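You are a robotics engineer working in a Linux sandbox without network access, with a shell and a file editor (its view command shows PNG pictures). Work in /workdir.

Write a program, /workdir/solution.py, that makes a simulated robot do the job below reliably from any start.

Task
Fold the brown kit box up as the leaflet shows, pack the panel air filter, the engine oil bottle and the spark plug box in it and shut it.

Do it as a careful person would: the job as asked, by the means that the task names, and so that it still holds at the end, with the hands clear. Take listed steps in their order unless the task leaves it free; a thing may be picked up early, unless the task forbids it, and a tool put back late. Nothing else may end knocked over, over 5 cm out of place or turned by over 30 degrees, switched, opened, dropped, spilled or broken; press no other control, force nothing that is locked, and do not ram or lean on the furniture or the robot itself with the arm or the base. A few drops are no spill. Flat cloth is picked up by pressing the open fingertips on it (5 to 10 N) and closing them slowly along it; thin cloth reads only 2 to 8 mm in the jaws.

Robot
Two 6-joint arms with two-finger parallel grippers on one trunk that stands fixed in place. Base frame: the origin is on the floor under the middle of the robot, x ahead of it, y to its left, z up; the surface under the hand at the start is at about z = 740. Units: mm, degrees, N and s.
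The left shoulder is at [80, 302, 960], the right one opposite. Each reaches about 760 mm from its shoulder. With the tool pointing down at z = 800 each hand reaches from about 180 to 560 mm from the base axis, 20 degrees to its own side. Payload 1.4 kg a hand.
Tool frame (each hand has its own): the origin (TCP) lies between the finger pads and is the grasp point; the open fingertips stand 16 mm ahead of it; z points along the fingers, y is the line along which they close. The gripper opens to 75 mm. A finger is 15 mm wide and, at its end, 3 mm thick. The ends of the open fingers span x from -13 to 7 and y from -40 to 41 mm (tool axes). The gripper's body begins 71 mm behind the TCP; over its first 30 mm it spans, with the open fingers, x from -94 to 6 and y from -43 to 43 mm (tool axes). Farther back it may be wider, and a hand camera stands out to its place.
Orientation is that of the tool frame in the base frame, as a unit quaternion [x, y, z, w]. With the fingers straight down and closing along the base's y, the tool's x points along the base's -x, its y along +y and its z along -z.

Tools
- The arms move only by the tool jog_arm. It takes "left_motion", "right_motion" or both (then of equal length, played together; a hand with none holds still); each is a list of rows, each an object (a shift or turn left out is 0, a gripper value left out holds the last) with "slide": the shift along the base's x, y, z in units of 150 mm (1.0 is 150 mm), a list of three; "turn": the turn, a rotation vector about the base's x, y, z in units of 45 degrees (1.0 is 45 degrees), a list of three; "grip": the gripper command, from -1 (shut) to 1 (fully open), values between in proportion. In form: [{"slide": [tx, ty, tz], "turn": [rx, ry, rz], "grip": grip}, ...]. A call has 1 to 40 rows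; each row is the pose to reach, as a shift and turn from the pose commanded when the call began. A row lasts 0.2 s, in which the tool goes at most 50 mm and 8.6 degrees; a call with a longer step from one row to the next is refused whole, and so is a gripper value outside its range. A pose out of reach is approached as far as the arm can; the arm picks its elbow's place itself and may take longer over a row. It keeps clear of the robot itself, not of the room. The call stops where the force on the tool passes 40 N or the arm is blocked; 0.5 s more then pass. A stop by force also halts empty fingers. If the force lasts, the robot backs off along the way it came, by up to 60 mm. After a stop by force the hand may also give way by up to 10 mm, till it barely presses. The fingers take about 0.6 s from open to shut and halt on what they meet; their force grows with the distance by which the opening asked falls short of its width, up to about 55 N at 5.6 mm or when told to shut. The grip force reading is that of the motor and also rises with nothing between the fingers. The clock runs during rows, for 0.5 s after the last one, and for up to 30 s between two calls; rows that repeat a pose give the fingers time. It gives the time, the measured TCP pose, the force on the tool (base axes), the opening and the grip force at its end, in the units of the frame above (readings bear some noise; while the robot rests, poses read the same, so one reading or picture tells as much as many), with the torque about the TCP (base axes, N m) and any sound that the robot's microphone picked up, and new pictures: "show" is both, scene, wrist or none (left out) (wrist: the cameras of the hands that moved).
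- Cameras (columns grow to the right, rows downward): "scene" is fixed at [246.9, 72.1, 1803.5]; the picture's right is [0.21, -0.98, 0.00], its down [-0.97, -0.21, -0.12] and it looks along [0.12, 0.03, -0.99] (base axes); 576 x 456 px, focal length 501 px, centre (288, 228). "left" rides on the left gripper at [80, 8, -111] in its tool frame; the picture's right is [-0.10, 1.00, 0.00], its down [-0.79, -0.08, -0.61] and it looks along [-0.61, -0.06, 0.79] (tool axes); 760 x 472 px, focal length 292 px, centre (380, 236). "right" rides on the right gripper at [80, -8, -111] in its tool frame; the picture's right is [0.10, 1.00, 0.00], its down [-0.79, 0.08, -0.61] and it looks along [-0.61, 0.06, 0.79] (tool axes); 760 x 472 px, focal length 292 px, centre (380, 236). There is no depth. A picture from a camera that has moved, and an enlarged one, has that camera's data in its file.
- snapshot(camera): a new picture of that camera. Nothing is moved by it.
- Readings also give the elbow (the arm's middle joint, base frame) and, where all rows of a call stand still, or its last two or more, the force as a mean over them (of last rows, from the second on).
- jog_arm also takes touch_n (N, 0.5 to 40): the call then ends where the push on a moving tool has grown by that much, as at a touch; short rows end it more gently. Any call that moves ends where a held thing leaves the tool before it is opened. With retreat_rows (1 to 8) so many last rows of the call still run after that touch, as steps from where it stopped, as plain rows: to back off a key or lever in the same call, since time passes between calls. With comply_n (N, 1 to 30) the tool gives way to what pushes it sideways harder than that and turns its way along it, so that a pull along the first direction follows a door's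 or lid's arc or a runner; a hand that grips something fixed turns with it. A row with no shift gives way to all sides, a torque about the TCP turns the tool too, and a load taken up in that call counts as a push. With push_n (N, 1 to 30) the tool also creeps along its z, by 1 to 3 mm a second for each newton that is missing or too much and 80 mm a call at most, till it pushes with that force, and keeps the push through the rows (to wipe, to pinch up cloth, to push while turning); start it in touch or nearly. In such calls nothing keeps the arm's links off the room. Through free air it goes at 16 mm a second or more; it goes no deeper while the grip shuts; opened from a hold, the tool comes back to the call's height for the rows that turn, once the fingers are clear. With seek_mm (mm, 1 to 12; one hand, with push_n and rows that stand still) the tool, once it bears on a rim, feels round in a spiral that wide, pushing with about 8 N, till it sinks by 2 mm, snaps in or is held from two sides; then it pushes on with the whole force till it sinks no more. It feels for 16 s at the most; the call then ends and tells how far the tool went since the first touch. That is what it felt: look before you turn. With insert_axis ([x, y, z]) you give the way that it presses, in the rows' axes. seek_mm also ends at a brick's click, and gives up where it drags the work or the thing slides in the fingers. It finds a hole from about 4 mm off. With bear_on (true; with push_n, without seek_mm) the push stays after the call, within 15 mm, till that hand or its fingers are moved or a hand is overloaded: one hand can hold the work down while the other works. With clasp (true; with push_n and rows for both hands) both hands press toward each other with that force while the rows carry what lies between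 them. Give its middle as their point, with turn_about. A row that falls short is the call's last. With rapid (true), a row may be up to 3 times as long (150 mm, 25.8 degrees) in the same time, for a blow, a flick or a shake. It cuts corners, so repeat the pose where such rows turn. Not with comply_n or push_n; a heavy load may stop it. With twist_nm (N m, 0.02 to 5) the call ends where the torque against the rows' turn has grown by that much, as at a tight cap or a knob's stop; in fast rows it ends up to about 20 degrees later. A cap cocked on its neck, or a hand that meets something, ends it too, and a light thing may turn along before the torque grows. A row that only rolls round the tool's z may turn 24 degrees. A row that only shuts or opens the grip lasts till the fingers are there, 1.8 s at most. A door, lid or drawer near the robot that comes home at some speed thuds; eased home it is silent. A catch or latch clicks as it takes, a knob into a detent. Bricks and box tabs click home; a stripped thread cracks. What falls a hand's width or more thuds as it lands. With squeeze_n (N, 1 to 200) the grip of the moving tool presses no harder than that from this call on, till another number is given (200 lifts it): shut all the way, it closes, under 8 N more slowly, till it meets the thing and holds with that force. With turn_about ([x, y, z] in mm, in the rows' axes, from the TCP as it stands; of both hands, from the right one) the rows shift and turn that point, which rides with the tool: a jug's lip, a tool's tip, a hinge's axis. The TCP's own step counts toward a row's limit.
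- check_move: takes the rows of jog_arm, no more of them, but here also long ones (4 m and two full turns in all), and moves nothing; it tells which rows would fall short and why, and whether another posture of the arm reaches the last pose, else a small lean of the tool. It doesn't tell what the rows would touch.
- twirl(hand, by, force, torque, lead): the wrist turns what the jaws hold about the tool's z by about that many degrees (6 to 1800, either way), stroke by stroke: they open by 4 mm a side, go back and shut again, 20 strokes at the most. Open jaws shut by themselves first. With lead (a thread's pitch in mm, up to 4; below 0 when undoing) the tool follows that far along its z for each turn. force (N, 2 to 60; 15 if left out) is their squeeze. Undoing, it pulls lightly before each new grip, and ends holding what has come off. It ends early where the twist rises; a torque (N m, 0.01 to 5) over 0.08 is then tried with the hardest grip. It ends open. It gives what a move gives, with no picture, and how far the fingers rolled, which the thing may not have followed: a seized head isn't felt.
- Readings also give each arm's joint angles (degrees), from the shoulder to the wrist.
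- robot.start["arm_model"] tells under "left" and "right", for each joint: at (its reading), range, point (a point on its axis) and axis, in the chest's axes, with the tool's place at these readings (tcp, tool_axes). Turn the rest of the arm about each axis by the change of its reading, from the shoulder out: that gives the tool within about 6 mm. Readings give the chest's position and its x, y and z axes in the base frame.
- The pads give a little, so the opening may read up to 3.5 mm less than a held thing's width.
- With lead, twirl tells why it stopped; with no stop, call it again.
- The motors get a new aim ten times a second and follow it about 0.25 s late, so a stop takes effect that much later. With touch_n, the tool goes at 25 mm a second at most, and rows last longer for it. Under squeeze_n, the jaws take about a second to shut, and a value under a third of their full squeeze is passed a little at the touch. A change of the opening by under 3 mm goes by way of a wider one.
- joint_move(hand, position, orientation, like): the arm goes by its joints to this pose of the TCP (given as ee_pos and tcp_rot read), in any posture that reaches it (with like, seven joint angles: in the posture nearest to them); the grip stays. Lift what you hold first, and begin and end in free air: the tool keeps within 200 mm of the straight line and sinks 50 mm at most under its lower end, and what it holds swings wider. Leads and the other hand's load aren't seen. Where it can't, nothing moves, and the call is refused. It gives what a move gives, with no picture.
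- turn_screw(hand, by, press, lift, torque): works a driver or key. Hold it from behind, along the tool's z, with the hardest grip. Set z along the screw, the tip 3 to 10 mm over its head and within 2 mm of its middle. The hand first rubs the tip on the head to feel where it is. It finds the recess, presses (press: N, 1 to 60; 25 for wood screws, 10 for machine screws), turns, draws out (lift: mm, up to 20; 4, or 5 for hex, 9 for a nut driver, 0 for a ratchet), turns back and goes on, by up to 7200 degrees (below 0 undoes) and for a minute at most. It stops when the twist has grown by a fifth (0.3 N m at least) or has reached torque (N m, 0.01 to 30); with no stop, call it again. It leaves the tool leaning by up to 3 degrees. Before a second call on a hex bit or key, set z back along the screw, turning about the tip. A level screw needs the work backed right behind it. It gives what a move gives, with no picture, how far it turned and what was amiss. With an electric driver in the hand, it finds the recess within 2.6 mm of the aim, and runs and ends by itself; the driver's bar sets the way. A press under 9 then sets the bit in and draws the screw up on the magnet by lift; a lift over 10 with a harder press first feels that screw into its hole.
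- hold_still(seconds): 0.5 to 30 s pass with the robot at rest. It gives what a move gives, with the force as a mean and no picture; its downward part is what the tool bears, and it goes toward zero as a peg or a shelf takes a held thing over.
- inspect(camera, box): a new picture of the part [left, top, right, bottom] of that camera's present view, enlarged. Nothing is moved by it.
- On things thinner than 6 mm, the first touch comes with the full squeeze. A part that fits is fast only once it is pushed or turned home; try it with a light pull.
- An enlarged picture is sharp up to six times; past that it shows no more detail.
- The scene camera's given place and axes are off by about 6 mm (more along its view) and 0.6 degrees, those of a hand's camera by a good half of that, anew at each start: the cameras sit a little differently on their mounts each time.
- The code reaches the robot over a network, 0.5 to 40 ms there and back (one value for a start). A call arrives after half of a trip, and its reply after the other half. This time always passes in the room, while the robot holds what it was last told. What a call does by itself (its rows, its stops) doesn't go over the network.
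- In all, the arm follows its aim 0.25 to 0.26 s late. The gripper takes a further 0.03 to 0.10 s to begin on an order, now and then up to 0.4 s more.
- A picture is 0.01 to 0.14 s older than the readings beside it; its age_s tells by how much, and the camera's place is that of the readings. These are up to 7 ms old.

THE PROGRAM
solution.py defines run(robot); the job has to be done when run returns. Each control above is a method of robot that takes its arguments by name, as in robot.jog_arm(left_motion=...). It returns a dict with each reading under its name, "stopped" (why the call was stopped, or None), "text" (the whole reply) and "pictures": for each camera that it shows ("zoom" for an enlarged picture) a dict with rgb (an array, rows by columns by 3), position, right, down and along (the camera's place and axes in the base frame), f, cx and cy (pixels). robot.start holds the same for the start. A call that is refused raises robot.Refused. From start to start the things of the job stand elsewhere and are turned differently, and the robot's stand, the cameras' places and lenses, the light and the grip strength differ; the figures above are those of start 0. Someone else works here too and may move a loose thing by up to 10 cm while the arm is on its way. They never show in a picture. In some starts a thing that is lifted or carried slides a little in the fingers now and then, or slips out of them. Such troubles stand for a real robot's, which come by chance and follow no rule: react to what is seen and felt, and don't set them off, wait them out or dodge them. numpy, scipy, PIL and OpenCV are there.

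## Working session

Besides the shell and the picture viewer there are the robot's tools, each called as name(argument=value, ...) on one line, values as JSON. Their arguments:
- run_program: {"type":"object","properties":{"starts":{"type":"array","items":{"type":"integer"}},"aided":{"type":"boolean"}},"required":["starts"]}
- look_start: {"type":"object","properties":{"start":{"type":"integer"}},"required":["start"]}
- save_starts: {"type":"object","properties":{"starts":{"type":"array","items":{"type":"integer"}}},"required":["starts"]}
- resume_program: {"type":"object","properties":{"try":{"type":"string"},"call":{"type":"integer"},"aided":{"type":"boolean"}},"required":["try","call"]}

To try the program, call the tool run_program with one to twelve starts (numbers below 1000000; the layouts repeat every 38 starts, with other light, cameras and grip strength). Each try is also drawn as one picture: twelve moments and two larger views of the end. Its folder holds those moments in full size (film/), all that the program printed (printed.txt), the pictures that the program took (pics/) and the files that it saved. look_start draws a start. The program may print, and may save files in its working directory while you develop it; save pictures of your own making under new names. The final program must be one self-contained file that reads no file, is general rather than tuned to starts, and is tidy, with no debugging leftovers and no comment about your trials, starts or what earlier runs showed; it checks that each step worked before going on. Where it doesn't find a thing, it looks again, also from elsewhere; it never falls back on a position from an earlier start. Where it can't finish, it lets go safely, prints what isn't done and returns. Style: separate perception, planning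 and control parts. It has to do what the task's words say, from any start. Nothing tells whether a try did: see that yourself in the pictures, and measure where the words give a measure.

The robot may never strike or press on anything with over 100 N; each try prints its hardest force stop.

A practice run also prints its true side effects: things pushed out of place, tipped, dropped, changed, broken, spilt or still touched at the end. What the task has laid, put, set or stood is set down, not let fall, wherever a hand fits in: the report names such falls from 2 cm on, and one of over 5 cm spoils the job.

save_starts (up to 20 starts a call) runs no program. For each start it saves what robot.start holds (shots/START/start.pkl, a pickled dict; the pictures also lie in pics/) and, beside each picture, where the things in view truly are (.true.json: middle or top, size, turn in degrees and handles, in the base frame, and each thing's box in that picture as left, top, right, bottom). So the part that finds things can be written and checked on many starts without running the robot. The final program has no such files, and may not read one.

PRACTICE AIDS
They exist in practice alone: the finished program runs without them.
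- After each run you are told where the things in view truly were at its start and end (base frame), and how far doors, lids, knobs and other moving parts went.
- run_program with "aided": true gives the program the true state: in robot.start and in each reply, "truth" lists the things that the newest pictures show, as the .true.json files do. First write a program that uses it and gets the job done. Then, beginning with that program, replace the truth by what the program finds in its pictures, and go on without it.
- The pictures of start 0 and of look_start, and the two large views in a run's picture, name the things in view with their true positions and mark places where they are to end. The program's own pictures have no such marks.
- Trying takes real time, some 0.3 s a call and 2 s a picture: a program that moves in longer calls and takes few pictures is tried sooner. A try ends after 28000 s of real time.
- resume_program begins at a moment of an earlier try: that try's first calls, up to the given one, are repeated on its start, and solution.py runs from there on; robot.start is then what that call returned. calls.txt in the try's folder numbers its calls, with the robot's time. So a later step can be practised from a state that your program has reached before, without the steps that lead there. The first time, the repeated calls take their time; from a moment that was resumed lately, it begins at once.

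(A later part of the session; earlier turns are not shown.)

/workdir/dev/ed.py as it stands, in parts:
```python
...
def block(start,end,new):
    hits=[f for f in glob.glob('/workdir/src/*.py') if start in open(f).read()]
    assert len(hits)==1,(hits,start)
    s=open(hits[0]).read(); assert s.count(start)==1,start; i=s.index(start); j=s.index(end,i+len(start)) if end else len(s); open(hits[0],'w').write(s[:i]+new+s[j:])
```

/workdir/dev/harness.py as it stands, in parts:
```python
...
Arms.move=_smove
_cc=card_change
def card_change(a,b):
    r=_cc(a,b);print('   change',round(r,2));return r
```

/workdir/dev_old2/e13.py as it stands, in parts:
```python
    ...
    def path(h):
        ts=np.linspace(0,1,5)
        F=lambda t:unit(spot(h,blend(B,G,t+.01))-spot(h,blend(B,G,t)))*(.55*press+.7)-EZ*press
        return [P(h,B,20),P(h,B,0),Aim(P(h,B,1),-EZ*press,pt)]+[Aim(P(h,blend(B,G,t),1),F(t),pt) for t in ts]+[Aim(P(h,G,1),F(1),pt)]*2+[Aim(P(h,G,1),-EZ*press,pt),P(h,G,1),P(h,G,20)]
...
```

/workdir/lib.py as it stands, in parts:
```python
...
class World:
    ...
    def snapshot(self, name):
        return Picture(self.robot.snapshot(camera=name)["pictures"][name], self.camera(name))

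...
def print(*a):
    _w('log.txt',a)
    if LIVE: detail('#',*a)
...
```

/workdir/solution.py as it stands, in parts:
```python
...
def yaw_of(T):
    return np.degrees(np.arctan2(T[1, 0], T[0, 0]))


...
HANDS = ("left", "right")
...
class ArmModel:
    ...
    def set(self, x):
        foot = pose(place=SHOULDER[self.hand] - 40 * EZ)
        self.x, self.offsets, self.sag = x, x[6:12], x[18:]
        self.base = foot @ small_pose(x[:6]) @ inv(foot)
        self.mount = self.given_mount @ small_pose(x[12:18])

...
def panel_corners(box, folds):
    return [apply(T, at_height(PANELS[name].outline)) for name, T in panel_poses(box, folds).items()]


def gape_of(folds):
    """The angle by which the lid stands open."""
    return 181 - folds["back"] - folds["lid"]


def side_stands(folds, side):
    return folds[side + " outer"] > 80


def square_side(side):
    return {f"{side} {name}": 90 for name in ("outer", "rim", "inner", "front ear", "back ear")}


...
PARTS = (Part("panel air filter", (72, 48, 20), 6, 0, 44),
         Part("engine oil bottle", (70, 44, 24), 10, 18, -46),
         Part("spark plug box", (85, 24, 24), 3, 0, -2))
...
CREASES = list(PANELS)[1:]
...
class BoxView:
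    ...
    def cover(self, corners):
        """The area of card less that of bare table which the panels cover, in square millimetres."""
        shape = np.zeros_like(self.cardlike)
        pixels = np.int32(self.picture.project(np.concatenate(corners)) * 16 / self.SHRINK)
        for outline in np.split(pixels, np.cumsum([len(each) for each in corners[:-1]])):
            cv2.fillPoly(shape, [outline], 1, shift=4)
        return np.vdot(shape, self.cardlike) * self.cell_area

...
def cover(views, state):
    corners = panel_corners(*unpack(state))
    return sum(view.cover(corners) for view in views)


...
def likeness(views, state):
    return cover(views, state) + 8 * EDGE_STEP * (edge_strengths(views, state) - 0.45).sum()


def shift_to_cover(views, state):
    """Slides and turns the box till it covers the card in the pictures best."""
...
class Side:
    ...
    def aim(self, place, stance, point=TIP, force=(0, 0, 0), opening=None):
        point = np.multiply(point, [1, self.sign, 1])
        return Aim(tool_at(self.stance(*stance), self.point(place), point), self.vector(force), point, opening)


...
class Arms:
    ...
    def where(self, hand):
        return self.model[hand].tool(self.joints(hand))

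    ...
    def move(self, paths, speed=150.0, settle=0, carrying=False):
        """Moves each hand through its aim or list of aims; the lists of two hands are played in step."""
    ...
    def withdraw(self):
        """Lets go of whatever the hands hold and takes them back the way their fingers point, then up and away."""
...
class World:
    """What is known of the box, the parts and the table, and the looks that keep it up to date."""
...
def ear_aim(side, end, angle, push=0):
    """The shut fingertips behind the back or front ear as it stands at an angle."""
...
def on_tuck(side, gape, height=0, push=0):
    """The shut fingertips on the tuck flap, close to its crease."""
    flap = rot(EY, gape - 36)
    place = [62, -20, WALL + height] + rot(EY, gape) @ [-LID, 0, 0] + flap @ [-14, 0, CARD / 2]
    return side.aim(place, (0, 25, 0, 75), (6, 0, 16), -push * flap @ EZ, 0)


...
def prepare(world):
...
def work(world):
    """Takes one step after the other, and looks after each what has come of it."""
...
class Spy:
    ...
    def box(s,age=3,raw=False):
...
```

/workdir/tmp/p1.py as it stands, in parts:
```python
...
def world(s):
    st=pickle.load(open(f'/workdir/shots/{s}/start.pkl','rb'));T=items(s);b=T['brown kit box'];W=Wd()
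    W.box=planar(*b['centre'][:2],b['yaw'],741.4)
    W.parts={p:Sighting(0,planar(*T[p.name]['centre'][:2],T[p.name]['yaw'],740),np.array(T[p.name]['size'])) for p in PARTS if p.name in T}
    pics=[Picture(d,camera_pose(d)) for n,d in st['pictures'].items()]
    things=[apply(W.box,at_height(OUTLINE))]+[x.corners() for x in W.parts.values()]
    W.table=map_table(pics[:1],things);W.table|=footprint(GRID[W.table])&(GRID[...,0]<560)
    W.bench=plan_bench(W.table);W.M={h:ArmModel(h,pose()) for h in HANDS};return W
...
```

resume_program(try="100_start72", call=323, aided=true)

```text
start 72: the program ran to its end; ended at 700 s after 194 calls; force stops 1, the hardest at 47 N; side effects: none; picture: runs/103_start72/film.png
truly, at the start (base frame, mm): brown kit box middle [484.0, 0.0, 741.0], turned 66.0 degrees; panel air filter middle [627.0, 360.0, 750.0], turned 10.0 degrees; brown kit box inside top [480.0, 1.0, 743.0], turned 66.0 degrees; engine oil bottle middle [409.0, -356.0, 752.0], turned -169.0 degrees; spark plug box middle [487.0, 278.0, 752.0], turned -60.0 degrees; brown kit box right lid wing middle [365.0, 165.0, 741.0], turned to 0.0 degrees (shut 90.0, open 0.0); brown kit box right back ear middle [451.0, 141.0, 741.0], turned to 0.0 degrees (shut 90.0, open 0.0); brown kit box lid middle [324.0, 70.0, 741.0], turned to -0.0 degrees (shut 90.0, open 0.0); brown kit box left lid wing middle [282.0, -24.0, 741.0], turned to 0.0 degrees (shut 90.0, open 0.0); brown kit box tuck flap middle [249.0, 103.0, 741.0], turned to -0.0 degrees (shut 90.0, open 0.0); brown kit box back wall middle [403.0, 35.0, 741.0], turned to -0.0 degrees (shut 90.0, open 0.0); brown kit box left back ear middle [358.0, -72.0, 741.0], turned to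 0.0 degrees (shut 90.0, open 0.0); brown kit box right outer wall middle [533.0, 112.0, 741.0], turned to -0.0 degrees (shut 90.0, open 0.0); brown kit box right wall top middle [546.0, 141.0, 741.0], turned to 0.0 degrees (shut 90.0, open 0.0); brown kit box right inner wall middle [559.0, 171.0, 741.0], turned to 0.0 degrees (shut 90.0, open 0.0); brown kit box left wall top middle [422.0, -142.0, 741.0], turned to 0.0 degrees (shut 90.0, open 0.0)
truly, at the end (base frame, mm): brown kit box middle [431.0, 6.0, 741.0], turned -87.0 degrees; spark plug box middle [431.0, 4.0, 775.0], turned 2.0 degrees; brown kit box left wall top middle [427.0, 96.0, 800.0], turned to 88.8 degrees (shut 90.0, open 0.0); brown kit box right front ear middle [399.0, -86.0, 772.0], turned to 89.5 degrees (shut 90.0, open 0.0); brown kit box right wall top middle [435.0, -85.0, 799.0], turned to 92.2 degrees (shut 90.0, open 0.0); brown kit box left outer wall middle [427.0, 99.0, 771.0], turned to 89.5 degrees (shut 90.0, open 0.0); brown kit box left inner wall middle [427.0, 92.0, 771.0], turned to 90.5 degrees (shut 90.0, open 0.0); brown kit box right outer wall middle [435.0, -88.0, 771.0], turned to 89.5 degrees (shut 90.0, open 0.0); brown kit box left lid wing middle [432.0, 88.0, 776.0], turned to 88.9 degrees (shut 90.0, open 0.0); brown kit box right inner wall middle [435.0, -81.0, 771.0], turned to 87.3 degrees (shut 90.0, open 0.0); brown kit box right lid wing middle [439.0, -77.0, 776.0], turned to 88.7 degrees (shut 90.0, open 0.0)
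truly, parts that move: brown kit box right lid wing turns from 90 (shut) to 0 (open) degrees: 0 at the start, -0.9 to 88.7 on the way, 88.7 at the end; brown kit box right back ear turns from 90 (shut) to 0 (open) degrees: 0 at the start, -7.7 to 171.8 on the way, 89.5 at the end; brown kit box lid turns from 90 (shut) to 0 (open) degrees: -0 at the start, -27.2 to 95.4 on the way, 95.3 at the end; brown kit box left lid wing turns from 90 (shut) to 0 (open) degrees: 0 at the start, 0 to 97 on the way, 88.9 at the end; brown kit box tuck flap turns from 90 (shut) to 0 (open) degrees: -0 at the start, -1.3 to 105.4 on the way, 83.6 at the end; brown kit box back wall turns from 90 (shut) to 0 (open) degrees: -0 at the start, -0.1 to 139.3 on the way, 87 at the end; brown kit box left back ear turns from 90 (shut) to 0 (open) degrees: 0 at the start, -4.4 to 168.9 on the way, 89.5 at the end; brown kit box right outer wall turns from 90 (shut) to 0 (open) degrees: -0 at the start, -2.7 to 90.7 on the way, 89.5 at the end
```

```bash
cd /workdir && ./sm 101; ./sm 102; ./sm 103; grep -E 'carry_part' runs/101_start6/detail.txt | cut -c1-100 | sed -n 8,40p
```

```text
6: lid=95 tuck=84 Lw=89 Rw=89  cl=4 rolls=3 tk=1  roll the left side wall over: the box has turned in the grip;
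63: lid=95 tuck=84 Lw=89 Rw=89  cl=4 rolls=2 tk=1 
72: lid=95 tuck=84 Lw=89 Rw=89  cl=4 rolls=2 tk=1 
408 carry_part l[0 -21 88]F[-1 0 2]o55.4 
423 carry_part r[-42 534 41]F[-1 -1 2]o43.5 oil[379 -534 788]162t0
424 carry_part r[-9 170 77]F[3 -1 0]o43.5 oil[414 -169 825]-180t0
425 carry_part r[-5 45 82]F[3 -4 0]o43.5 oil[419 -44 830]-180t10
426 carry_part r[2 45 57]F[0 0 -1]o43.5 oil[425 -43 806]-179t10
427 carry_part r[1 45 29]F[1 -1 -12]o43.5 oil[424 -43 778]-179t10
428 carry_part r[2 47 24]F[6 -1 -26]o44.1 
429 carry_part r[4 46 28]F[1 0 -3]o44.0 
430 carry_part r[4 46 28]F[2 -2 -2]o51.0 air[423 -15 753]-170t0 oil[430 -56 766]-172t33
431 carry_part r[2 46 92]F[0 0 2]o51.0 
446 carry_part l[-12 452 42]F[1 -1 2]o23.4 plug[411 453 788]-168t0
447 carry_part l[-9 170 79]F[3 -2 1]o23.4 plug[414 170 826]180t0
448 carry_part l[-5 -2 78]F[3 -3 1]o23.4 plug[417 -1 824]180t2
449 carry_part l[1 -2 52]F[-1 1 -1]o23.4 plug[423 -1 798]180t2
450 carry_part l[2 -2 27]F[3 -1 -17]o23.5 plug[425 -2 775]180t0
451 carry_part l[3 -3 29]F[2 0 -2]o23.4 
452 carry_part l[3 -3 29]F[3 -2 -1]o31.4 
453 carry_part l[2 -1 89]F[-2 2 2]o31.4 
```

```bash
cd /workdir && grep -E 'change|true' runs/101_start6/log.txt | head -4 | cut -c1-120; sed -n 2,22p runs/101_start6/detail.txt | grep -v '^#' | sed -E 's/ l\[[^]]*\]F\[[^]]*\]o[0-9.]*//' | cut -c1-120; for s in 6 32 68 66; do echo == $s; grep -E 'fold_ears|fold |take|leave' runs/100_start$s/detail.txt | awk '/fold_ears/{f=1} f' | head -28 | grep -E ' B=' | sed -E 's/o[0-9.]+ / /g' | cut -c1-130; done
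```

```text
 change 0.25
 true (423.4,1.8,-90.0) F=82 B=77 LFe=102 LBe=99 RFe=100 RBe=95 | err (-0.3,-1.4,0.0) q0.94
 change 0.12
 true (422.3,2.2,-89.3) F=84 B=88 LFe=90 LBe=90 Lo=90 Lt=87 Li=92 RFe=100 RBe=97 | err (-0.4,-0.7,0.0) q0.95
285 clamp_back_ear SW r[29 84 104]F[1 -1 -2]o0.0 
286 clamp_back_ear r[37 85 32]F[3 -2 0]o10.0 
287 clamp_back_ear r[37 85 32]F[-2 1 -2]o2.8 RBe=97
288 clamp_back_ear r[25 84 17]F[0 0 1]o2.8 B=92
289 clamp_back_ear r[26 84 17]F[0 -1 0]o2.1 
290 fold_side_wall r[24 85 18]F[0 -1 -5]o2.1 B=88
291 right_front_wall SW r[24 85 18]F[-2 1 -6]o2.1 
292 right_front_wall r[24 85 18]F[0 0 -7]o2.1 F=84
293 right_front_wall r[24 85 18]F[1 0 -8]o2.1 F=89
294 right_front_wall r[24 85 18]F[1 0 -8]o2.1 F=82
295 right_front_wall r[24 85 18]F[0 -1 -8]o2.1 
296 get_under_side_wall SW r[24 85 18]F[-1 1 -7]o2.1 
298 get_under_side_wall r[24 89 31]F[-2 2 0]o2.1 B=84 z=756 tilt=6
299 get_under_side_wall r[24 89 31]F[-1 1 -1]o2.1 
300 get_under_side_wall r[23 85 18]F[1 -1 -10]o2.2 Li=4 Lt=5 Lo=9 B=87 z=742 tilt=0
302 withdraw r[23 85 18]F[1 0 -10]o2.2 Li=6 Lt=7
303 withdraw r[24 85 18]F[0 -1 -9]o2.2 Li=0 Lt=0
304 withdraw r[24 85 18]F[2 -1 -10]o2.2 
== 6
252 fold l[55 51 15]F[3 -1 -2] r[-9 126 1]F[0 2 -11] LBe=168 B=69 x=426
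271 fold l[-9 129 -1]F[0 2 -8] r[55 52 16]F[3 -1 -2] B=64 RBe=172 x=423
== 32
292 fold l[55 51 14]F[3 -1 -2] r[-8 126 2]F[1 0 -12] LBe=171 B=69
311 fold l[-8 127 1]F[-1 1 -11] r[56 51 15]F[3 -2 -2] B=64 RBe=172 x=425
== 68
291 fold l[55 51 15]F[3 -2 -2] r[-8 126 1]F[-1 1 -10] LBe=171 B=69
310 fold l[-8 127 1]F[-1 1 -10] r[55 51 15]F[4 -2 -1] B=63 RBe=172 x=424
== 66
228 fold l[55 51 15]F[3 -2 -2] r[-8 126 1]F[-1 0 -10] B=69 LBe=170
233 fold l[-50 50 12]F[-4 0 1] r[-8 126 1]F[-1 0 -12] B=71 F=75 LBe=103 LFe=172
247 fold l[-8 126 1]F[0 1 -11] r[55 51 15]F[3 -2 -2] RBe=170 B=69
```

```bash
cd /workdir && ls runs/101_start6/pics | head -8 | tr '\n' ' '; grep -l "turned in the grip" runs/*/log.txt | tr '\n' ' '; grep -H -E 'change 0\.(2|3|4|5|6)' runs/*/log.txt | tr '\n' ' '; python3 - <<'E'
import cv2,glob,numpy as np
f=sorted(glob.glob('/workdir/runs/101_start6/pics/*right.png'))
print(f[:4])
E
```

```text
326_zoom.json 326_zoom.png 340_right.json 340_right.png 344_right.json 344_right.png 358_zoom.json 358_zoom.png runs/095_start7/log.txt runs/101_start6/log.txt runs/098_start17/log.txt: change 0.24 runs/099_start33/log.txt: change 0.2 runs/101_start6/log.txt: change 0.25 ['/workdir/runs/101_start6/pics/340_right.png', '/workdir/runs/101_start6/pics/344_right.png', '/workdir/runs/101_start6/pics/374_right.png', '/workdir/runs/101_start6/pics/378_right.png']
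```

```bash
cd /workdir && for r in 095_start7 098_start17 099_start33 099_start20; do ls runs/$r/pics | grep -E '(left|right).png' | tr '\n' ' '; grep change runs/$r/log.txt | tr '\n' ' '; echo; done; grep -A3 'change 0.24' runs/098_start17/log.txt | cut -c1-150
```

```text
332_right.png 336_right.png  change 0.17 
000_left.png 000_right.png 009_left.png 013_left.png 016_left.png 020_left.png 023_left.png 027_left.png 030_left.png 034_left.png 037_right.png 041_right.png 044_right.png 048_right.png 051_right.png 055_right.png 058_right.png 062_right.png 070_left.png 071_right.png 074_right.png 094_left.png 114_left.png 398_right.png 402_right.png 454_right.png 458_right.png 487_left.png 492_left.png 519_left.png 539_left.png 545_right.png 565_left.png 570_left.png 585_left.png  change 0.24  change 0.05  change 0.06 
000_left.png 000_right.png 010_left.png 014_left.png 017_left.png 021_left.png 024_left.png 028_left.png 031_left.png 035_left.png 038_right.png 042_right.png 045_right.png 049_right.png 052_right.png 056_right.png 059_right.png 063_right.png 071_left.png 072_right.png 076_left.png 323_right.png 328_right.png  change 0.2 
000_left.png 000_right.png 010_left.png 014_left.png 017_left.png 021_left.png 024_left.png 028_left.png 031_left.png 035_left.png 038_right.png 042_right.png 045_right.png 049_right.png 052_right.png 056_right.png 059_right.png 063_right.png 069_left.png 070_right.png 074_left.png 096_right.png 347_right.png 351_right.png  change 0.15 
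 change 0.24
Trying to roll the left side wall over: the side wall doesn't give way
 true (476.4,20.4,-118.3) F=84 B=75 LFe=101 LBe=98 RFe=101 RBe=82 | err (0.3,-0.1,0.1) q0.94
 true (476.4,20.4,-118.3) F=84 B=75 LFe=101 LBe=98 RFe=101 RBe=82 | err (0.4,-0.2,0.2) Ri=3 q0.96
```

```bash
cd /workdir && python3 - <<'E'
import cv2,numpy as np
P=[('101_start6',340,344,'right'),('099_start33',323,328,'right'),('098_start17',398,402,'right'),('098_start17',487,492,'left')]
rows=[np.vstack([cv2.resize(cv2.imread(f'runs/{r}/pics/{n}_{h}.png'),None,fx=.42,fy=.42,interpolation=cv2.INTER_AREA) for n in (a,b)]) for r,a,b,h in P]
cv2.imwrite('tmp/a.png',np.hstack(rows))
E
```

```text
(no output)
```

View /workdir/tmp/a.png

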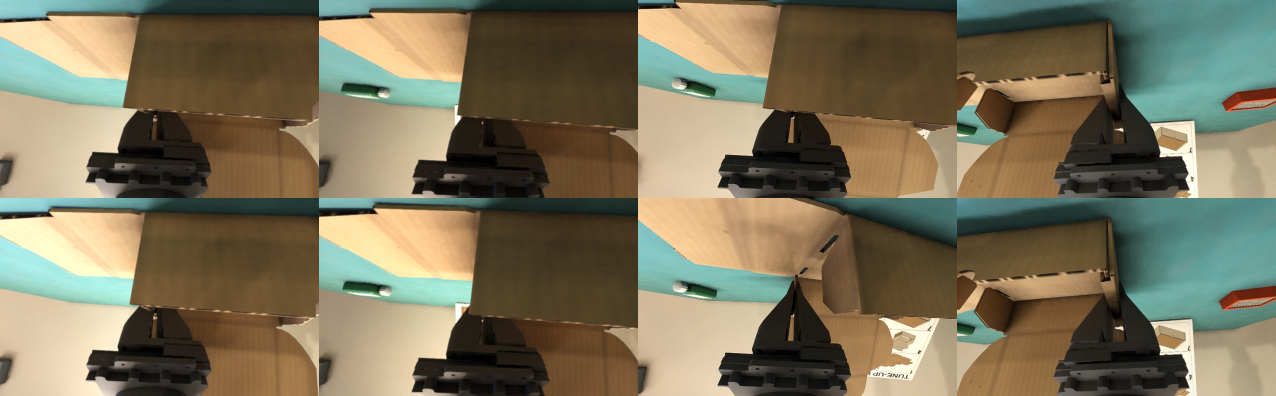

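```bash
cd /workdir && sed -n 1,50p src/d_see.py; python3 - <<'E'
import cv2,numpy as np,glob,re,os
out=[]
for d in sorted(glob.glob('runs/09[1-9]_*')+glob.glob('runs/10*_*')):
    ch=re.findall(r'change ([\d.]+)',open(d+'/log.txt').read());k=0
    fs=sorted((int(os.path.basename(f).split('_')[0]),f) for h in('left','right') for f in glob.glob(f'{d}/pics/*_{h}.png'))
    for (n,a),(m,b) in zip(fs,fs[1:]):
        if n>200 and m-n in(4,5) and a[-8:]==b[-8:] and k<len(ch):
            A,B=(cv2.GaussianBlur(np.log(cv2.imread(x).astype('f4')+6),(0,0),15) for x in(a,b))
            out.append((round(1-np.corrcoef(A.ravel(),B.ravel())[0,1],3),ch[k],d[5:]));k+=1
out.sort();print(len(out),out[len(out)//2],out[-9:])
E
```

```text
# ======================================================================================================
# Perception: pictures, the flat blank, the parts and the table
# ======================================================================================================

# Ranges of log(red / green), of log(blue / green) and of their sum, counted from the table's own colour.
TINTS = {"table": ((-0.25, 0.25), (-0.16, 0.2), (-9, 9)),
         "card": ((0.42, 0.95), (-0.7, -0.13), (0.08, 9)),
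         "white": ((0.25, 0.65), (-0.12, 0.2), (-9, 9)),
         "panel air filter": ((1.0, 9), (-1.2, 0), (0.4, 9)),
         "engine oil bottle": ((-9, 0.05), (-1.2, -0.19), (-9, 9)),
         "spark plug box": ((0.3, 1.1), (-9, -0.4), (-9, 0))}
CELL = 4.0
GRID = np.dstack(np.meshgrid(np.arange(-150, 1100, CELL), np.arange(-800, 800, CELL)))


class Picture:
    """A picture with its camera's pose. Taking colours relative to the table removes the camera's colour cast."""

    def __init__(self, data, camera):
        self.camera, self.f, self.centre = camera, data["f"], np.array([data["cx"], data["cy"]]) - 0.5
        self.light = np.log(cv2.GaussianBlur(data["rgb"].astype("f4"), (0, 0), 0.7) + 4)
        chroma = self.light[..., ::2] - self.light[..., 1:2]
        teal = (chroma[..., 0] < -0.15) & (abs(chroma[..., 1]) < 0.3) & (self.light[..., 1] > 4.2)
        chroma -= np.median(chroma[teal], axis=0) if teal.mean() > 0.02 else np.float32([-0.42, -0.03])
        self.tint = np.dstack([chroma, chroma.sum(2)])
        self.masks = {}

    def mask(self, name):
        if name not in self.masks:
            low, high = np.transpose(TINTS[name])
            self.masks[name] = ((cv2.inRange(self.tint, low, high) > 0) & (self.light.max(2) > 3.7)).astype("f4")
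        return self.masks[name]

    def project(self, points):
        seen = apply(inv(self.camera), points)
        return seen[..., :2] / np.maximum(seen[..., 2:], 1) * self.f + self.centre

    def on_plane(self, pixels, z):
        rays = at_height((pixels - self.centre) / self.f, 1) @ self.camera[:3, :3].T
        return self.camera[:3, 3] + rays * (z - self.camera[2, 3]) / np.minimum(rays[..., 2:], -1e-3)

    def scale(self, points):
        """Pixels per mm at these points."""
        return self.f / np.maximum(apply(inv(self.camera), points)[..., 2], 30)

    def from_above(self, name):
        return sample(self.mask(name), self.project(at_height(GRID, TABLE + CARD)))


def sample(image, pixels):
64 (np.float64(0.003), '0.07', '099_start29') [(np.float64(0.008), '0.07', '099_start34'), (np.float64(0.008), '0.13', '099_start28'), (np.float64(0.009), '0.05', '096_start1'), (np.float64(0.009), '0.16', '103_start72'), (np.float64(0.011), '0.15', '099_start20'), (np.float64(0.011), '0.2', '099_start33'), (np.float64(0.015), '0.16', '098_start20'), (np.float64(0.021), '0.17', '095_start7'), (np.float64(0.085), '0.24', '098_start17')]
```

```bash
cd /workdir && grep -A2 'change' runs/095_start7/log.txt | cut -c1-90; ./ed <<'E'
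block('def card_change','def map_table','''def view_change(before, after):
    """How unlike two pictures from the same place are, from 0 to 1."""
    first, second = (cv2.GaussianBlur(picture.light, (0, 0), 15).ravel() for picture in (before, after))
    return 1 - abs(np.corrcoef(first, second)[0, 1])


''')
sub("card_change(before, world.snapshot(clamp.hand)) > 0.22","view_change(before, world.snapshot(clamp.hand)) > 0.04")
E
sed -i 's/card_change/view_change/g;s/print(.   change.,round(r,2))/print("   change",round(r,3))/' dev/harness.py; cat src/a_geometry.py src/b_arm.py
```

```text
 change 0.17
MISHAP the box has turned in the grip
end call 293 clock 394 real 46
"""Folds the kit box from its flat blank, packs the three service parts and shuts the lid.

The parts below are: models (geometry, arm, box), perception, planning, control (arms, skills) and the job.
Units are mm, degrees, N and s. A pose is a 4 x 4 matrix, in the base frame unless something else is said.
"""
import collections
import contextlib
import itertools
import re
from typing import NamedTuple

import cv2
import numpy as np
from scipy.optimize import least_squares
from scipy.spatial.transform import Rotation

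# ======================================================================================================
# Models: geometry
# ======================================================================================================

EX, EY, EZ = np.eye(3)
TABLE = 740.0


def sin(degrees):
    return np.sin(np.radians(degrees))


def cos(degrees):
    return np.cos(np.radians(degrees))


def unit(v):
    return v / (np.linalg.norm(v, axis=-1, keepdims=True) + 1e-9)


def rotvec(v):
    return cv2.Rodrigues(np.asarray(v, float))[0]


def rot(axis, degrees):
    return rotvec(np.asarray(axis, float) * np.radians(degrees))


def log_rot(R):
    return Rotation.from_matrix(R).as_rotvec()


def pose(R=np.eye(3), place=(0, 0, 0)):
    T = np.eye(4)
    T[:3, :3], T[:3, 3] = R, place
    return T


def inv(T):
    return pose(T[:3, :3].T, -T[:3, :3].T @ T[:3, 3])


def apply(T, points):
    return np.asarray(points, float) @ T[:3, :3].T + T[:3, 3]


def hinge(point, axis, degrees):
    R = rot(axis, degrees)
    return pose(R, point - R @ np.asarray(point, float))


def planar(x, y, yaw, z=0.0):
    return pose(rot(EZ, yaw), [x, y, z])


def yaw_of(T):
    return np.degrees(np.arctan2(T[1, 0], T[0, 0]))


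def raised(T, height):
    return pose(place=height * EZ) @ T


def drawn_back(T, distance):
    return T @ pose(place=-distance * EZ)


def small_pose(x):
    return pose(rotvec(np.radians(x[3:6])), x[:3])


def pose_gap(A, B):
    """The shift and the turn from A to B, in A's axes."""
    D = inv(A) @ B
    return np.r_[D[:3, 3], np.degrees(log_rot(D[:3, :3]))]


def apart(A, B):
    """The distance and the angle between two poses."""
    return np.linalg.norm(pose_gap(A, B).reshape(2, 3), axis=1)


def blend(A, B, t):
    return A @ small_pose(t * pose_gap(A, B))


def at_height(points, z=0.0):
    return np.concatenate([points, np.full(np.shape(points)[:-1] + (1,), z)], axis=-1)


# ======================================================================================================
# Models: the arms
# ======================================================================================================

HANDS = ("left", "right")
SIDE = {"left": 1.0, "right": -1.0}
SHOULDER = {hand: np.array([60, 300 * s, 960]) for hand, s in SIDE.items()}
DOWN = np.diag([-1.0, 1.0, -1.0])
TIP = (0, 0, 16)
JOINT_LOW = np.array([-148, -88, 25, -88, 2, -110.0])
JOINT_HIGH = np.array([173, 118, 175, 88, 178, 110.0])
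JOINT_ZERO = np.array([0, 0, 90, 0, 90, 0.0])
JOINT_POINTS = np.array([[0, 0, 0], [20, 0, 0], [20, 0, 264], [265, 0, 324], [339, 0, 324], [374.3, 0, 324]])
LINK_MASSES = ((1, 1.5, (20, 0, 132)), (2, 1.0, (140, 0, 318)), (3, 0.47, (320, 0, 360)),
               (4, 0.4, (342, 0, 326)), (5, 0.7, (420, 0, 320)))
MOTOR_GIVE = np.array([0.17, 0.15, 0.11, 3.4, 4.3, 4.8])  # degrees per N m, seen in the readings
LINK_GIVE = np.array([0.12, 0.03, 0.10, 0.35, 0.4, 0.45])  # degrees per N m, not seen in them
DEAD_BAND = np.array([0.08, 0.18, 0.16, 0.3, 0.33, 0.35])  # degrees by which friction holds a joint back
HAND_CORNERS = np.array([(x, y * s, z) for s in (1, -1) for x, y, z in (
    (6, 0, 16), (6, 45, -55), (-94, 45, -55), (-94, 45, -101), (6, 45, -101), (97, 22, -104), (97, 22, -134),
    (-10, 35, -190))], float)


def other(hand):
    return HANDS[hand == "left"]


def tool_at(R, place, point=TIP):
    """The pose of the tool, turned by R, that brings one of its points to a place."""
    return pose(R, np.asarray(place, float) - R @ np.asarray(point, float))


def joint_axes(hand):
    return np.array([-SIDE[hand] * EZ, EY, EY, EY, SIDE[hand] * EZ, -SIDE[hand] * EX])


def link_poses(hand, q):
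    turns = map(hinge, JOINT_POINTS + SHOULDER[hand], joint_axes(hand), q - JOINT_ZERO)
    return list(itertools.accumulate(turns, np.matmul))


def forward(hand, q):
    return link_poses(hand, q)[-1] @ pose(np.c_[-EZ, EY, EX], SHOULDER[hand] + [505.3, 0, 280])


def inverse(hand, T):
    """The joint angles for a pose of the tool, or None where it is out of reach."""
    s = SIDE[hand]
    wrist = apply(T, [-44, 0, -166.3]) - SHOULDER[hand]
    heading = np.degrees(np.arctan2(wrist[1], wrist[0]))
    R = rot(EZ, -heading) @ T[:3, :3]
    swing = np.degrees(np.arcsin(np.clip(R[1, 2], -1, 1)))
    pitch = np.degrees(np.arctan2(-R[2, 2], R[0, 2]))
    rest = rot(EZ, -swing) @ rot(EY, -pitch) @ R
    roll = np.degrees(np.arctan2(rest[2, 1], rest[1, 1]))
    out, up = np.hypot(wrist[0], wrist[1]) - 20 - 74 * cos(pitch), wrist[2] + 74 * sin(pitch)
    upper, fore, span = 264.0, np.hypot(245, 60), np.hypot(out, up)
    if not abs(upper - fore) < span < upper + fore:
        return None
    lean = np.degrees(np.arctan2(out, up) - np.arccos((upper**2 + span**2 - fore**2) / (2 * upper * span)))
    elbow = np.degrees(np.arccos((span**2 - upper**2 - fore**2) / (2 * upper * fore)) + np.arctan2(60, 245))
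    return np.array([-s * heading, lean, elbow, pitch - lean - elbow + 90, 90 + s * swing, -s * roll])


def joint_lines(hand, links):
    points = [apply(link, point) for link, point in zip(links, JOINT_POINTS + SHOULDER[hand])]
    return np.array(points), np.array([link[:3, :3] @ axis for link, axis in zip(links, joint_axes(hand))])


def joint_torques(hand, q, wrench):
    """The joint torques (N m) that match a force and a torque (N mm) at the TCP."""
    points, axes = joint_lines(hand, link_poses(hand, q))
    return np.c_[np.cross(axes, forward(hand, q)[:3, 3] - points), axes] @ wrench / 1000


def gravity_torques(hand, q):
    links = link_poses(hand, q)
    points, axes = joint_lines(hand, links)
    torques, borne, moment = np.zeros(6), 0.0, np.zeros(3)
    for j, mass, centre in LINK_MASSES[::-1]:
        borne += mass
        moment += mass * apply(links[j], SHOULDER[hand] + centre)
        lever = moment - borne * points[j]
        torques[j] = 9.81e-3 * (lever[0] * axes[j, 1] - lever[1] * axes[j, 0])
    return torques


class ArmModel:
    """Where an arm's tool and camera truly are for given motor readings, learnt from views of the blank.

    The parameters are the shoulder's pose, the joints' offsets, the camera's mount and the joints' sag.
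    """
    MEAN = np.r_[np.zeros(18), 0, 0.02, 0.06, 0.4, 0.3, 0]
    SPREAD = np.r_[20, 20, 10, 1, 1, 0.3, 2, 1, 1, 4, 4, 4, 4, 4, 6, 0.35, 0.35, 0.35, 0.01, 0.02, 0.04, 0.1, 0.2, 0.01]
    PLAY = np.array([0, 0, 0, 0.08, 0.08, 0])
    VIEW_NOISE = np.array([0.5, 0.5, 0.4, 0.12, 0.12, 0.12])

    def __init__(self, hand, given_mount):
        self.hand, self.given_mount = hand, given_mount
        self.set(self.MEAN)

    def set(self, x):
        foot = pose(place=SHOULDER[self.hand] - 40 * EZ)
        self.x, self.offsets, self.sag = x, x[6:12], x[18:]
        self.base = foot @ small_pose(x[:6]) @ inv(foot)
        self.mount = self.given_mount @ small_pose(x[12:18])

    def bend(self, torques):
        return self.offsets + self.sag * torques + self.PLAY * np.tanh(torques / 0.03)

    def tool(self, q, torques=None):
        torques = gravity_torques(self.hand, q) if torques is None else torques
        return self.base @ forward(self.hand, q + self.bend(torques))

    def joints(self, T):
        q = inverse(self.hand, inv(self.base) @ T)
        return None if q is None else q - self.bend(gravity_torques(self.hand, q - self.offsets))

    def reaches(self, T, margin=5):
        """Whether a pose lies within the joints' ranges and keeps the hand off the robot's own base plate."""
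        q = inverse(self.hand, inv(self.base) @ T)
        if q is None or min(*(q - self.offsets - JOINT_LOW), *(JOINT_HIGH - q + self.offsets)) < margin:
            return False
        corners = apply(inv(self.base) @ T, HAND_CORNERS)
        return np.hypot((corners[:, 0] - 150).clip(0), (abs(corners[:, 2] - 830) - 45).clip(0)).min() > 25

    def learn(self, views):
        """Fits the parameters to pairs of joint readings and measured camera poses."""
        loads = [gravity_torques(self.hand, q) for q, _ in views]

        def misfit(x):
            self.set(x)
            gaps = [pose_gap(self.tool(q, load), camera @ inv(self.mount)) for (q, camera), load in zip(views, loads)]
            return np.r_[np.ravel(gaps / self.VIEW_NOISE), (x - self.MEAN) / self.SPREAD]

        self.set(least_squares(misfit, self.x + 1e-3, method="lm", x_scale=self.SPREAD).x)


def room_between(models, poses):
    """The least gap between the two hands and wrists, taken as balls, for poses that are within reach."""
    balls, radii = [], np.array([35, 55, 38])
    for hand, T in poses.items():
        wrist = models[hand].base @ link_poses(hand, inverse(hand, inv(models[hand].base) @ T))[3]
        balls.append(np.r_[apply(T, [(-44, 0, -150), (-55, 0, -78)]), apply(wrist, [SHOULDER[hand] + [399, 0, 390]])])
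    return (np.linalg.norm(balls[0][:, None] - balls[1], axis=2) - radii - radii[:, None]).min()
```

```bash
cd /workdir && ./ed <<'E'
sub('''    if gape_of(folds) < 4:
        return None
    if gape_of(folds) < 55:
''','''    packed = len(world.locked) == len(HANDS) and not world.parts
    if packed and gape_of(folds) < SHUT_GAPE:
        return None
    if packed and gape_of(folds) < LOWERED_GAPE:
''')
sub('''WALL_LEANING = 30  # the least angle from which a wall that was up can be drawn upright
''','''WALL_LEANING = 30  # the least angle from which a wall that was up can be drawn upright
LOWERED_GAPE, SHUT_GAPE = 55, 4  # the widest gapes of a lid whose wings are in and of one that is shut
''')
block('def run(robot)',None,'''def left_undone(world):
    folding = ["folding the box"] if len(world.locked) < len(HANDS) else []
    packing = [f"packing the {part.name}" for part in PARTS if part in world.parts or part not in world.brought]
    return ", ".join(folding + packing + ["shutting the lid"])


def run(robot):
    world = World(robot)
    try:
        prepare(world)
        work(world)
        print("The box is folded, packed and shut.")
    except Exception as trouble:  # whatever the cause, the hands have to let go
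        print(f"Stopped: {trouble}. Not done: {left_undone(world)}.")
        world.arms.withdraw()
''')
sub('''    except Mishap as mishap:
        print(f"Trying to {name}: {mishap}")
''','''    except (Mishap, ValueError, cv2.error) as mishap:  # the latter two come of a picture that can't be fitted
        print(f"Trying to {name}: {mishap}")
''')
E
./mk final; awk 'length>120{print FILENAME":"FNR": "$0}' src/*.py; python3 - <<'E'
import re,ast
s=open('/workdir/solution.py').read()
t=ast.parse(s)
names=[n.name for n in ast.walk(t) if isinstance(n,(ast.FunctionDef,ast.ClassDef))]+[x.id for n in t.body if isinstance(n,ast.Assign) for x in ast.walk(n.targets[0]) if isinstance(x,ast.Name)]
print([n for n in set(names) if len(re.findall(r'\b'+n+r'\b',s))<2])
print([(n.name,n.end_lineno-n.lineno) for n in ast.walk(t) if isinstance(n,ast.FunctionDef) and n.end_lineno-n.lineno>26])
E
ls runs/100_start66 runs/100_start66/film | tr '\n' ' ' | sed 's/look_[0-9]*.pkl//g'; sed -n 50,148p src/d_see.py
```

```text
src/e_fit.py:41:     return [name for name in CREASES if not any(side_stands(folds, side) and name in square_side(side) for side in HANDS)]
src/e_fit.py:121:             tried = max(((cover(views, each), each) for each in state + step * np.r_[moves, -moves]), key=lambda t: t[0])
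src/e_fit.py:151:     best = max((np.where(at_crease, angle, state) for angle in range(0, 121, 6)), key=lambda each: likeness(views, each))
src/e_fit.py:163:         places = [shift_to_cover(views, np.r_[box[:2, 3], yaw_of(box) + turn, angles]) for turn in (0, 45, -45, 90, -90)]
src/g_control.py:253:             corners = np.concatenate(panel_corners(self.box, self.folds | expected) + panel_corners(self.box, self.folds))
src/g_control.py:265:         """Notes where a part lies on the table or takes it as packed, if the pictures show it. Tells whether they do."""
src/h_skills.py:326:         arms.move({hand: [ear_aim(side, 1, angle) for angle in range(150, 59, -15)] + [side.aim((0, 150, 80), (30, 30))]})
src/h_skills.py:562:     arms.move({"right": [side.aim((-30, 130, 185), (15, 20, 0, 45), opening=0), on_tuck(side, 49, 35), on_tuck(side, 49, 2)]})
[]
[('lower_lid', 30), ('tuck_in', 29)]
runs/100_start66: calls.txt ck.pkl detail.txt film film.png log.txt                   pics printed.txt solution.py  runs/100_start66/film: 00_0s.png 01_29s.png 02_50s.png 03_75s.png 04_108s.png 05_152s.png 06_192s.png 07_276s.png 08_393s.png 09_513s.png 10_571s.png 11_659s.png def sample(image, pixels):
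    return cv2.remap(image, pixels.clip(-9, 9999).astype("f4"), None, cv2.INTER_LINEAR)


def camera_pose(data):
    u, _, vt = np.linalg.svd(np.c_[data["right"], data["down"], data["along"]])
    return pose(u @ vt, data["position"])


def edge_samples(polygon, step):
    """Evenly spaced points on a polygon's edges, with the outward normals."""
    points, normals = [], []
    for a, b in zip(polygon, np.roll(polygon, -1, 0)):
        count = int(np.linalg.norm(b - a) / step + 0.25)
        points += [a + (k + 0.5) / count * (b - a) for k in range(count)]
        normals += [unit((b - a)[::-1] * [1, -1])] * count
    return np.array(points), np.array(normals)


def search_blank(picture, yaws):
    """The rough pose of the flat blank: its outline is matched with the table as seen from above."""
    seen = 1.3 * picture.from_above("card") - 0.7 * picture.from_above("table") - 0.3
    half, found = int(320 / CELL), []
    for yaw in yaws:
        shape = np.zeros((2 * half + 1, 2 * half + 1), "f4")
        cv2.fillPoly(shape, [np.int32(16 * (OUTLINE @ rot(EZ, yaw)[:2, :2].T / CELL + half))], 1, shift=4)
        template = 2 * shape - cv2.dilate(shape, np.ones((11, 11), "u1"))
        _, score, _, (column, row) = cv2.minMaxLoc(cv2.matchTemplate(seen, template, cv2.TM_CCORR))
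        found.append((score, *GRID[row + half, column + half], yaw))
    return planar(*max(found)[1:], TABLE + CARD / 2)


def match_outline(picture, blank, reach):
    """Points of the blank's cut edge, the pixels within reach where card meets table, and weighted normals."""
    points, normals = edge_samples(OUTLINE, 6)
    points, normals = apply(blank, at_height(points, CARD / 2)), at_height(normals) @ blank[:3, :3].T
    pixels = picture.project(points)
    across = unit(picture.project(points + np.cross(EZ, normals)) - pixels)[:, ::-1] * [-1, 1]
    steps = np.arange(-reach - 5, reach + 5.1, 0.5)
    lines = pixels[:, None] + steps[:, None] * across[:, None]
    drop = -np.gradient(np.exp(sample(picture.light, lines)[..., 0]), axis=1)
    card, table = (sample(picture.mask(name), lines) > 0.7 for name in ("card", "table"))
    score = drop * (np.roll(card, 6, 1) & np.roll(table, -9, 1) & (abs(steps) <= reach)) / (1 + (steps / reach) ** 2)
    rows, best = np.arange(len(points)), score.argmax(1).clip(1, len(steps) - 2)
    before, peak, after = (drop[rows, best + k] for k in (-1, 0, 1))
    offsets = steps[best] + 0.5 * np.clip((before - after) / (2 * (before - 2 * peak + after) - 1e-6), -1, 1)
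    eye = picture.camera[:3, 3] - points
    cut_face = ((eye * normals).sum(1) / eye[:, 2]).clip(0, 3) * CARD * picture.scale(points)
    good = score[rows, best] > 2
    return points[good], (pixels + offsets[:, None] * across)[good], (across / (1 + cut_face[:, None]))[good]


def fit_blank(picture, blank, reaches):
    """Refines the blank's place on the table; None where too little of its edge is seen."""
    for reach in reaches:
        points, pixels, normals = match_outline(picture, blank, reach)
        if len(points) < 60:
            return None
        points = apply(inv(blank), points)
        fit = least_squares(lambda x: ((picture.project(apply(blank @ planar(*x), points)) - pixels) * normals).sum(1),
                            np.zeros(3), loss="cauchy", f_scale=reach / 6)
        blank = blank @ planar(*fit.x)
    return blank


def fit_camera(picture, blank, reaches, spread=(100, 100, 100, 20, 20, 20)):
    """The pose of the camera that sees the blank as the picture shows it; None where the outline doesn't fit."""
    guess, x = picture.camera, np.zeros(6)

    def misfit(x):
        picture.camera = guess @ small_pose(x)
        return np.r_[((picture.project(points) - pixels) * normals).sum(1), x / spread * reach / 8]

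    for reach in reaches:
        points, pixels, normals = match_outline(picture, blank, reach)
        if len(points) < 50:
            return None
        x = least_squares(misfit, x, loss="cauchy", f_scale=reach / 8, x_scale=spread).x
    return picture.camera if np.median(abs(misfit(x))) < 0.6 else None


def fit_part(picture, pixels, size, rounding):
    """Lays a rounded block on the table so that its outline fits these pixels. Gives the misfit and its pose."""
    directions = np.array([(cos(a), sin(a)) for a in range(0, 360, 15)]).T
    corners = list(itertools.product((-1, 1), repeat=3)) * (np.divide(size, 2) - rounding) + size[2] / 2 * EZ
    extent = (pixels @ directions).max(0) + 0.5
    centre, sides, yaw = cv2.minAreaRect(picture.on_plane(pixels, TABLE + size[2] / 2)[:, :2].astype("f4"))
    scale = picture.scale([*centre, TABLE])

    def misfit(x):
        placed = apply(planar(*x, TABLE), corners)
        outline = picture.project(placed) @ directions + rounding * picture.scale(placed)[:, None]
        return (outline.max(0) - extent) / scale

    fits = [least_squares(misfit, [*centre, yaw + turn], method="lm") for turn in (0, 90)]
    best = min(fits, key=lambda fit: fit.cost)
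    return np.sqrt(np.mean(best.fun**2)), planar(*best.x, TABLE)
```

```bash
cd /workdir && ./ed <<'E'
sub('''    return [name for name in CREASES if not any(side_stands(folds, side) and name in square_side(side) for side in HANDS)]
''','''    fixed = [name for side in HANDS if side_stands(folds, side) for name in square_side(side)]
    return [name for name in CREASES if name not in fixed]
''')
sub('''            tried = max(((cover(views, each), each) for each in state + step * np.r_[moves, -moves]), key=lambda t: t[0])
            if tried[0] <= best:
                break
            best, state = tried
''','''            neighbours = state + step * np.r_[moves, -moves]
            covers = [cover(views, each) for each in neighbours]
            if max(covers) <= best:
                break
            best, state = max(covers), neighbours[np.argmax(covers)]
''')
sub('''    best = max((np.where(at_crease, angle, state) for angle in range(0, 121, 6)), key=lambda each: likeness(views, each))
''','''    candidates = [np.where(at_crease, angle, state) for angle in range(0, 121, 6)]
    best = max(candidates, key=lambda each: likeness(views, each))
''')
sub('''        places = [shift_to_cover(views, np.r_[box[:2, 3], yaw_of(box) + turn, angles]) for turn in (0, 45, -45, 90, -90)]
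''','''        places = [shift_to_cover(views, np.r_[box[:2, 3], yaw_of(box) + turn, angles])
                  for turn in (0, 45, -45, 90, -90)]
''')
sub('''            corners = np.concatenate(panel_corners(self.box, self.folds | expected) + panel_corners(self.box, self.folds))
''','''            corners = np.vstack(panel_corners(self.box, self.folds | expected) + panel_corners(self.box, self.folds))
''')
sub('''"""Notes where a part lies on the table or takes it as packed, if the pictures show it. Tells whether they do."""''','''"""Notes where a part lies on the table, or takes it as packed. Tells whether the pictures show it."""''')
sub('''        arms.move({hand: [ear_aim(side, 1, angle) for angle in range(150, 59, -15)] + [side.aim((0, 150, 80), (30, 30))]})
''','''        easing_off = [ear_aim(side, 1, angle) for angle in range(150, 59, -15)]
        arms.move({hand: easing_off + [side.aim((0, 150, 80), (30, 30))]})
''')
sub('''    arms.move({"right": [side.aim((-30, 130, 185), (15, 20, 0, 45), opening=0), on_tuck(side, 49, 35), on_tuck(side, 49, 2)]})
''','''    arms.move({"right": [side.aim((-30, 130, 185), (15, 20, 0, 45), opening=0),
                         on_tuck(side, 49, 35), on_tuck(side, 49, 2)]})
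''')
E
./mk final; awk 'length>120{print FILENAME":"FNR": "$0}' src/*.py; ls shots | wc -l; ls shots | sort -n | tr '\n' ' '; echo; ls runs | sed 's/.*start//' | sort -nu | tr '\n' ' '; python3 dev/looks.py 100_start66:$(ls runs/100_start66 | grep look_ | sed -n 8p | tr -dc 0-9 | sed 's/^0*//') | tail -2; rm -rf src_104; cp -r src src_104; tail -c 200 solution.py | cat -A | tail -4
```

```text
40
0 1 2 3 4 5 6 7 8 9 10 11 12 13 14 15 16 17 18 19 20 21 22 23 24 25 26 27 28 29 30 31 32 33 34 35 36 37 38 39 
0 1 2 3 4 5 6 7 8 9 10 11 12 13 14 15 16 17 18 19 20 21 22 23 24 25 26 27 28 29 30 31 32 33 34 35 36 37 63 66 67 68 71 72 [(456, 576, 3), (472, 760, 3), (472, 760, 3)] [0.9, 1.21, 1.22]
packed and shut.")$
    except Exception as trouble:  # whatever the cause, the hands have to let go$
        print(f"Stopped: {trouble}. Not done: {left_undone(world)}.")$
        world.arms.withdraw()$
```

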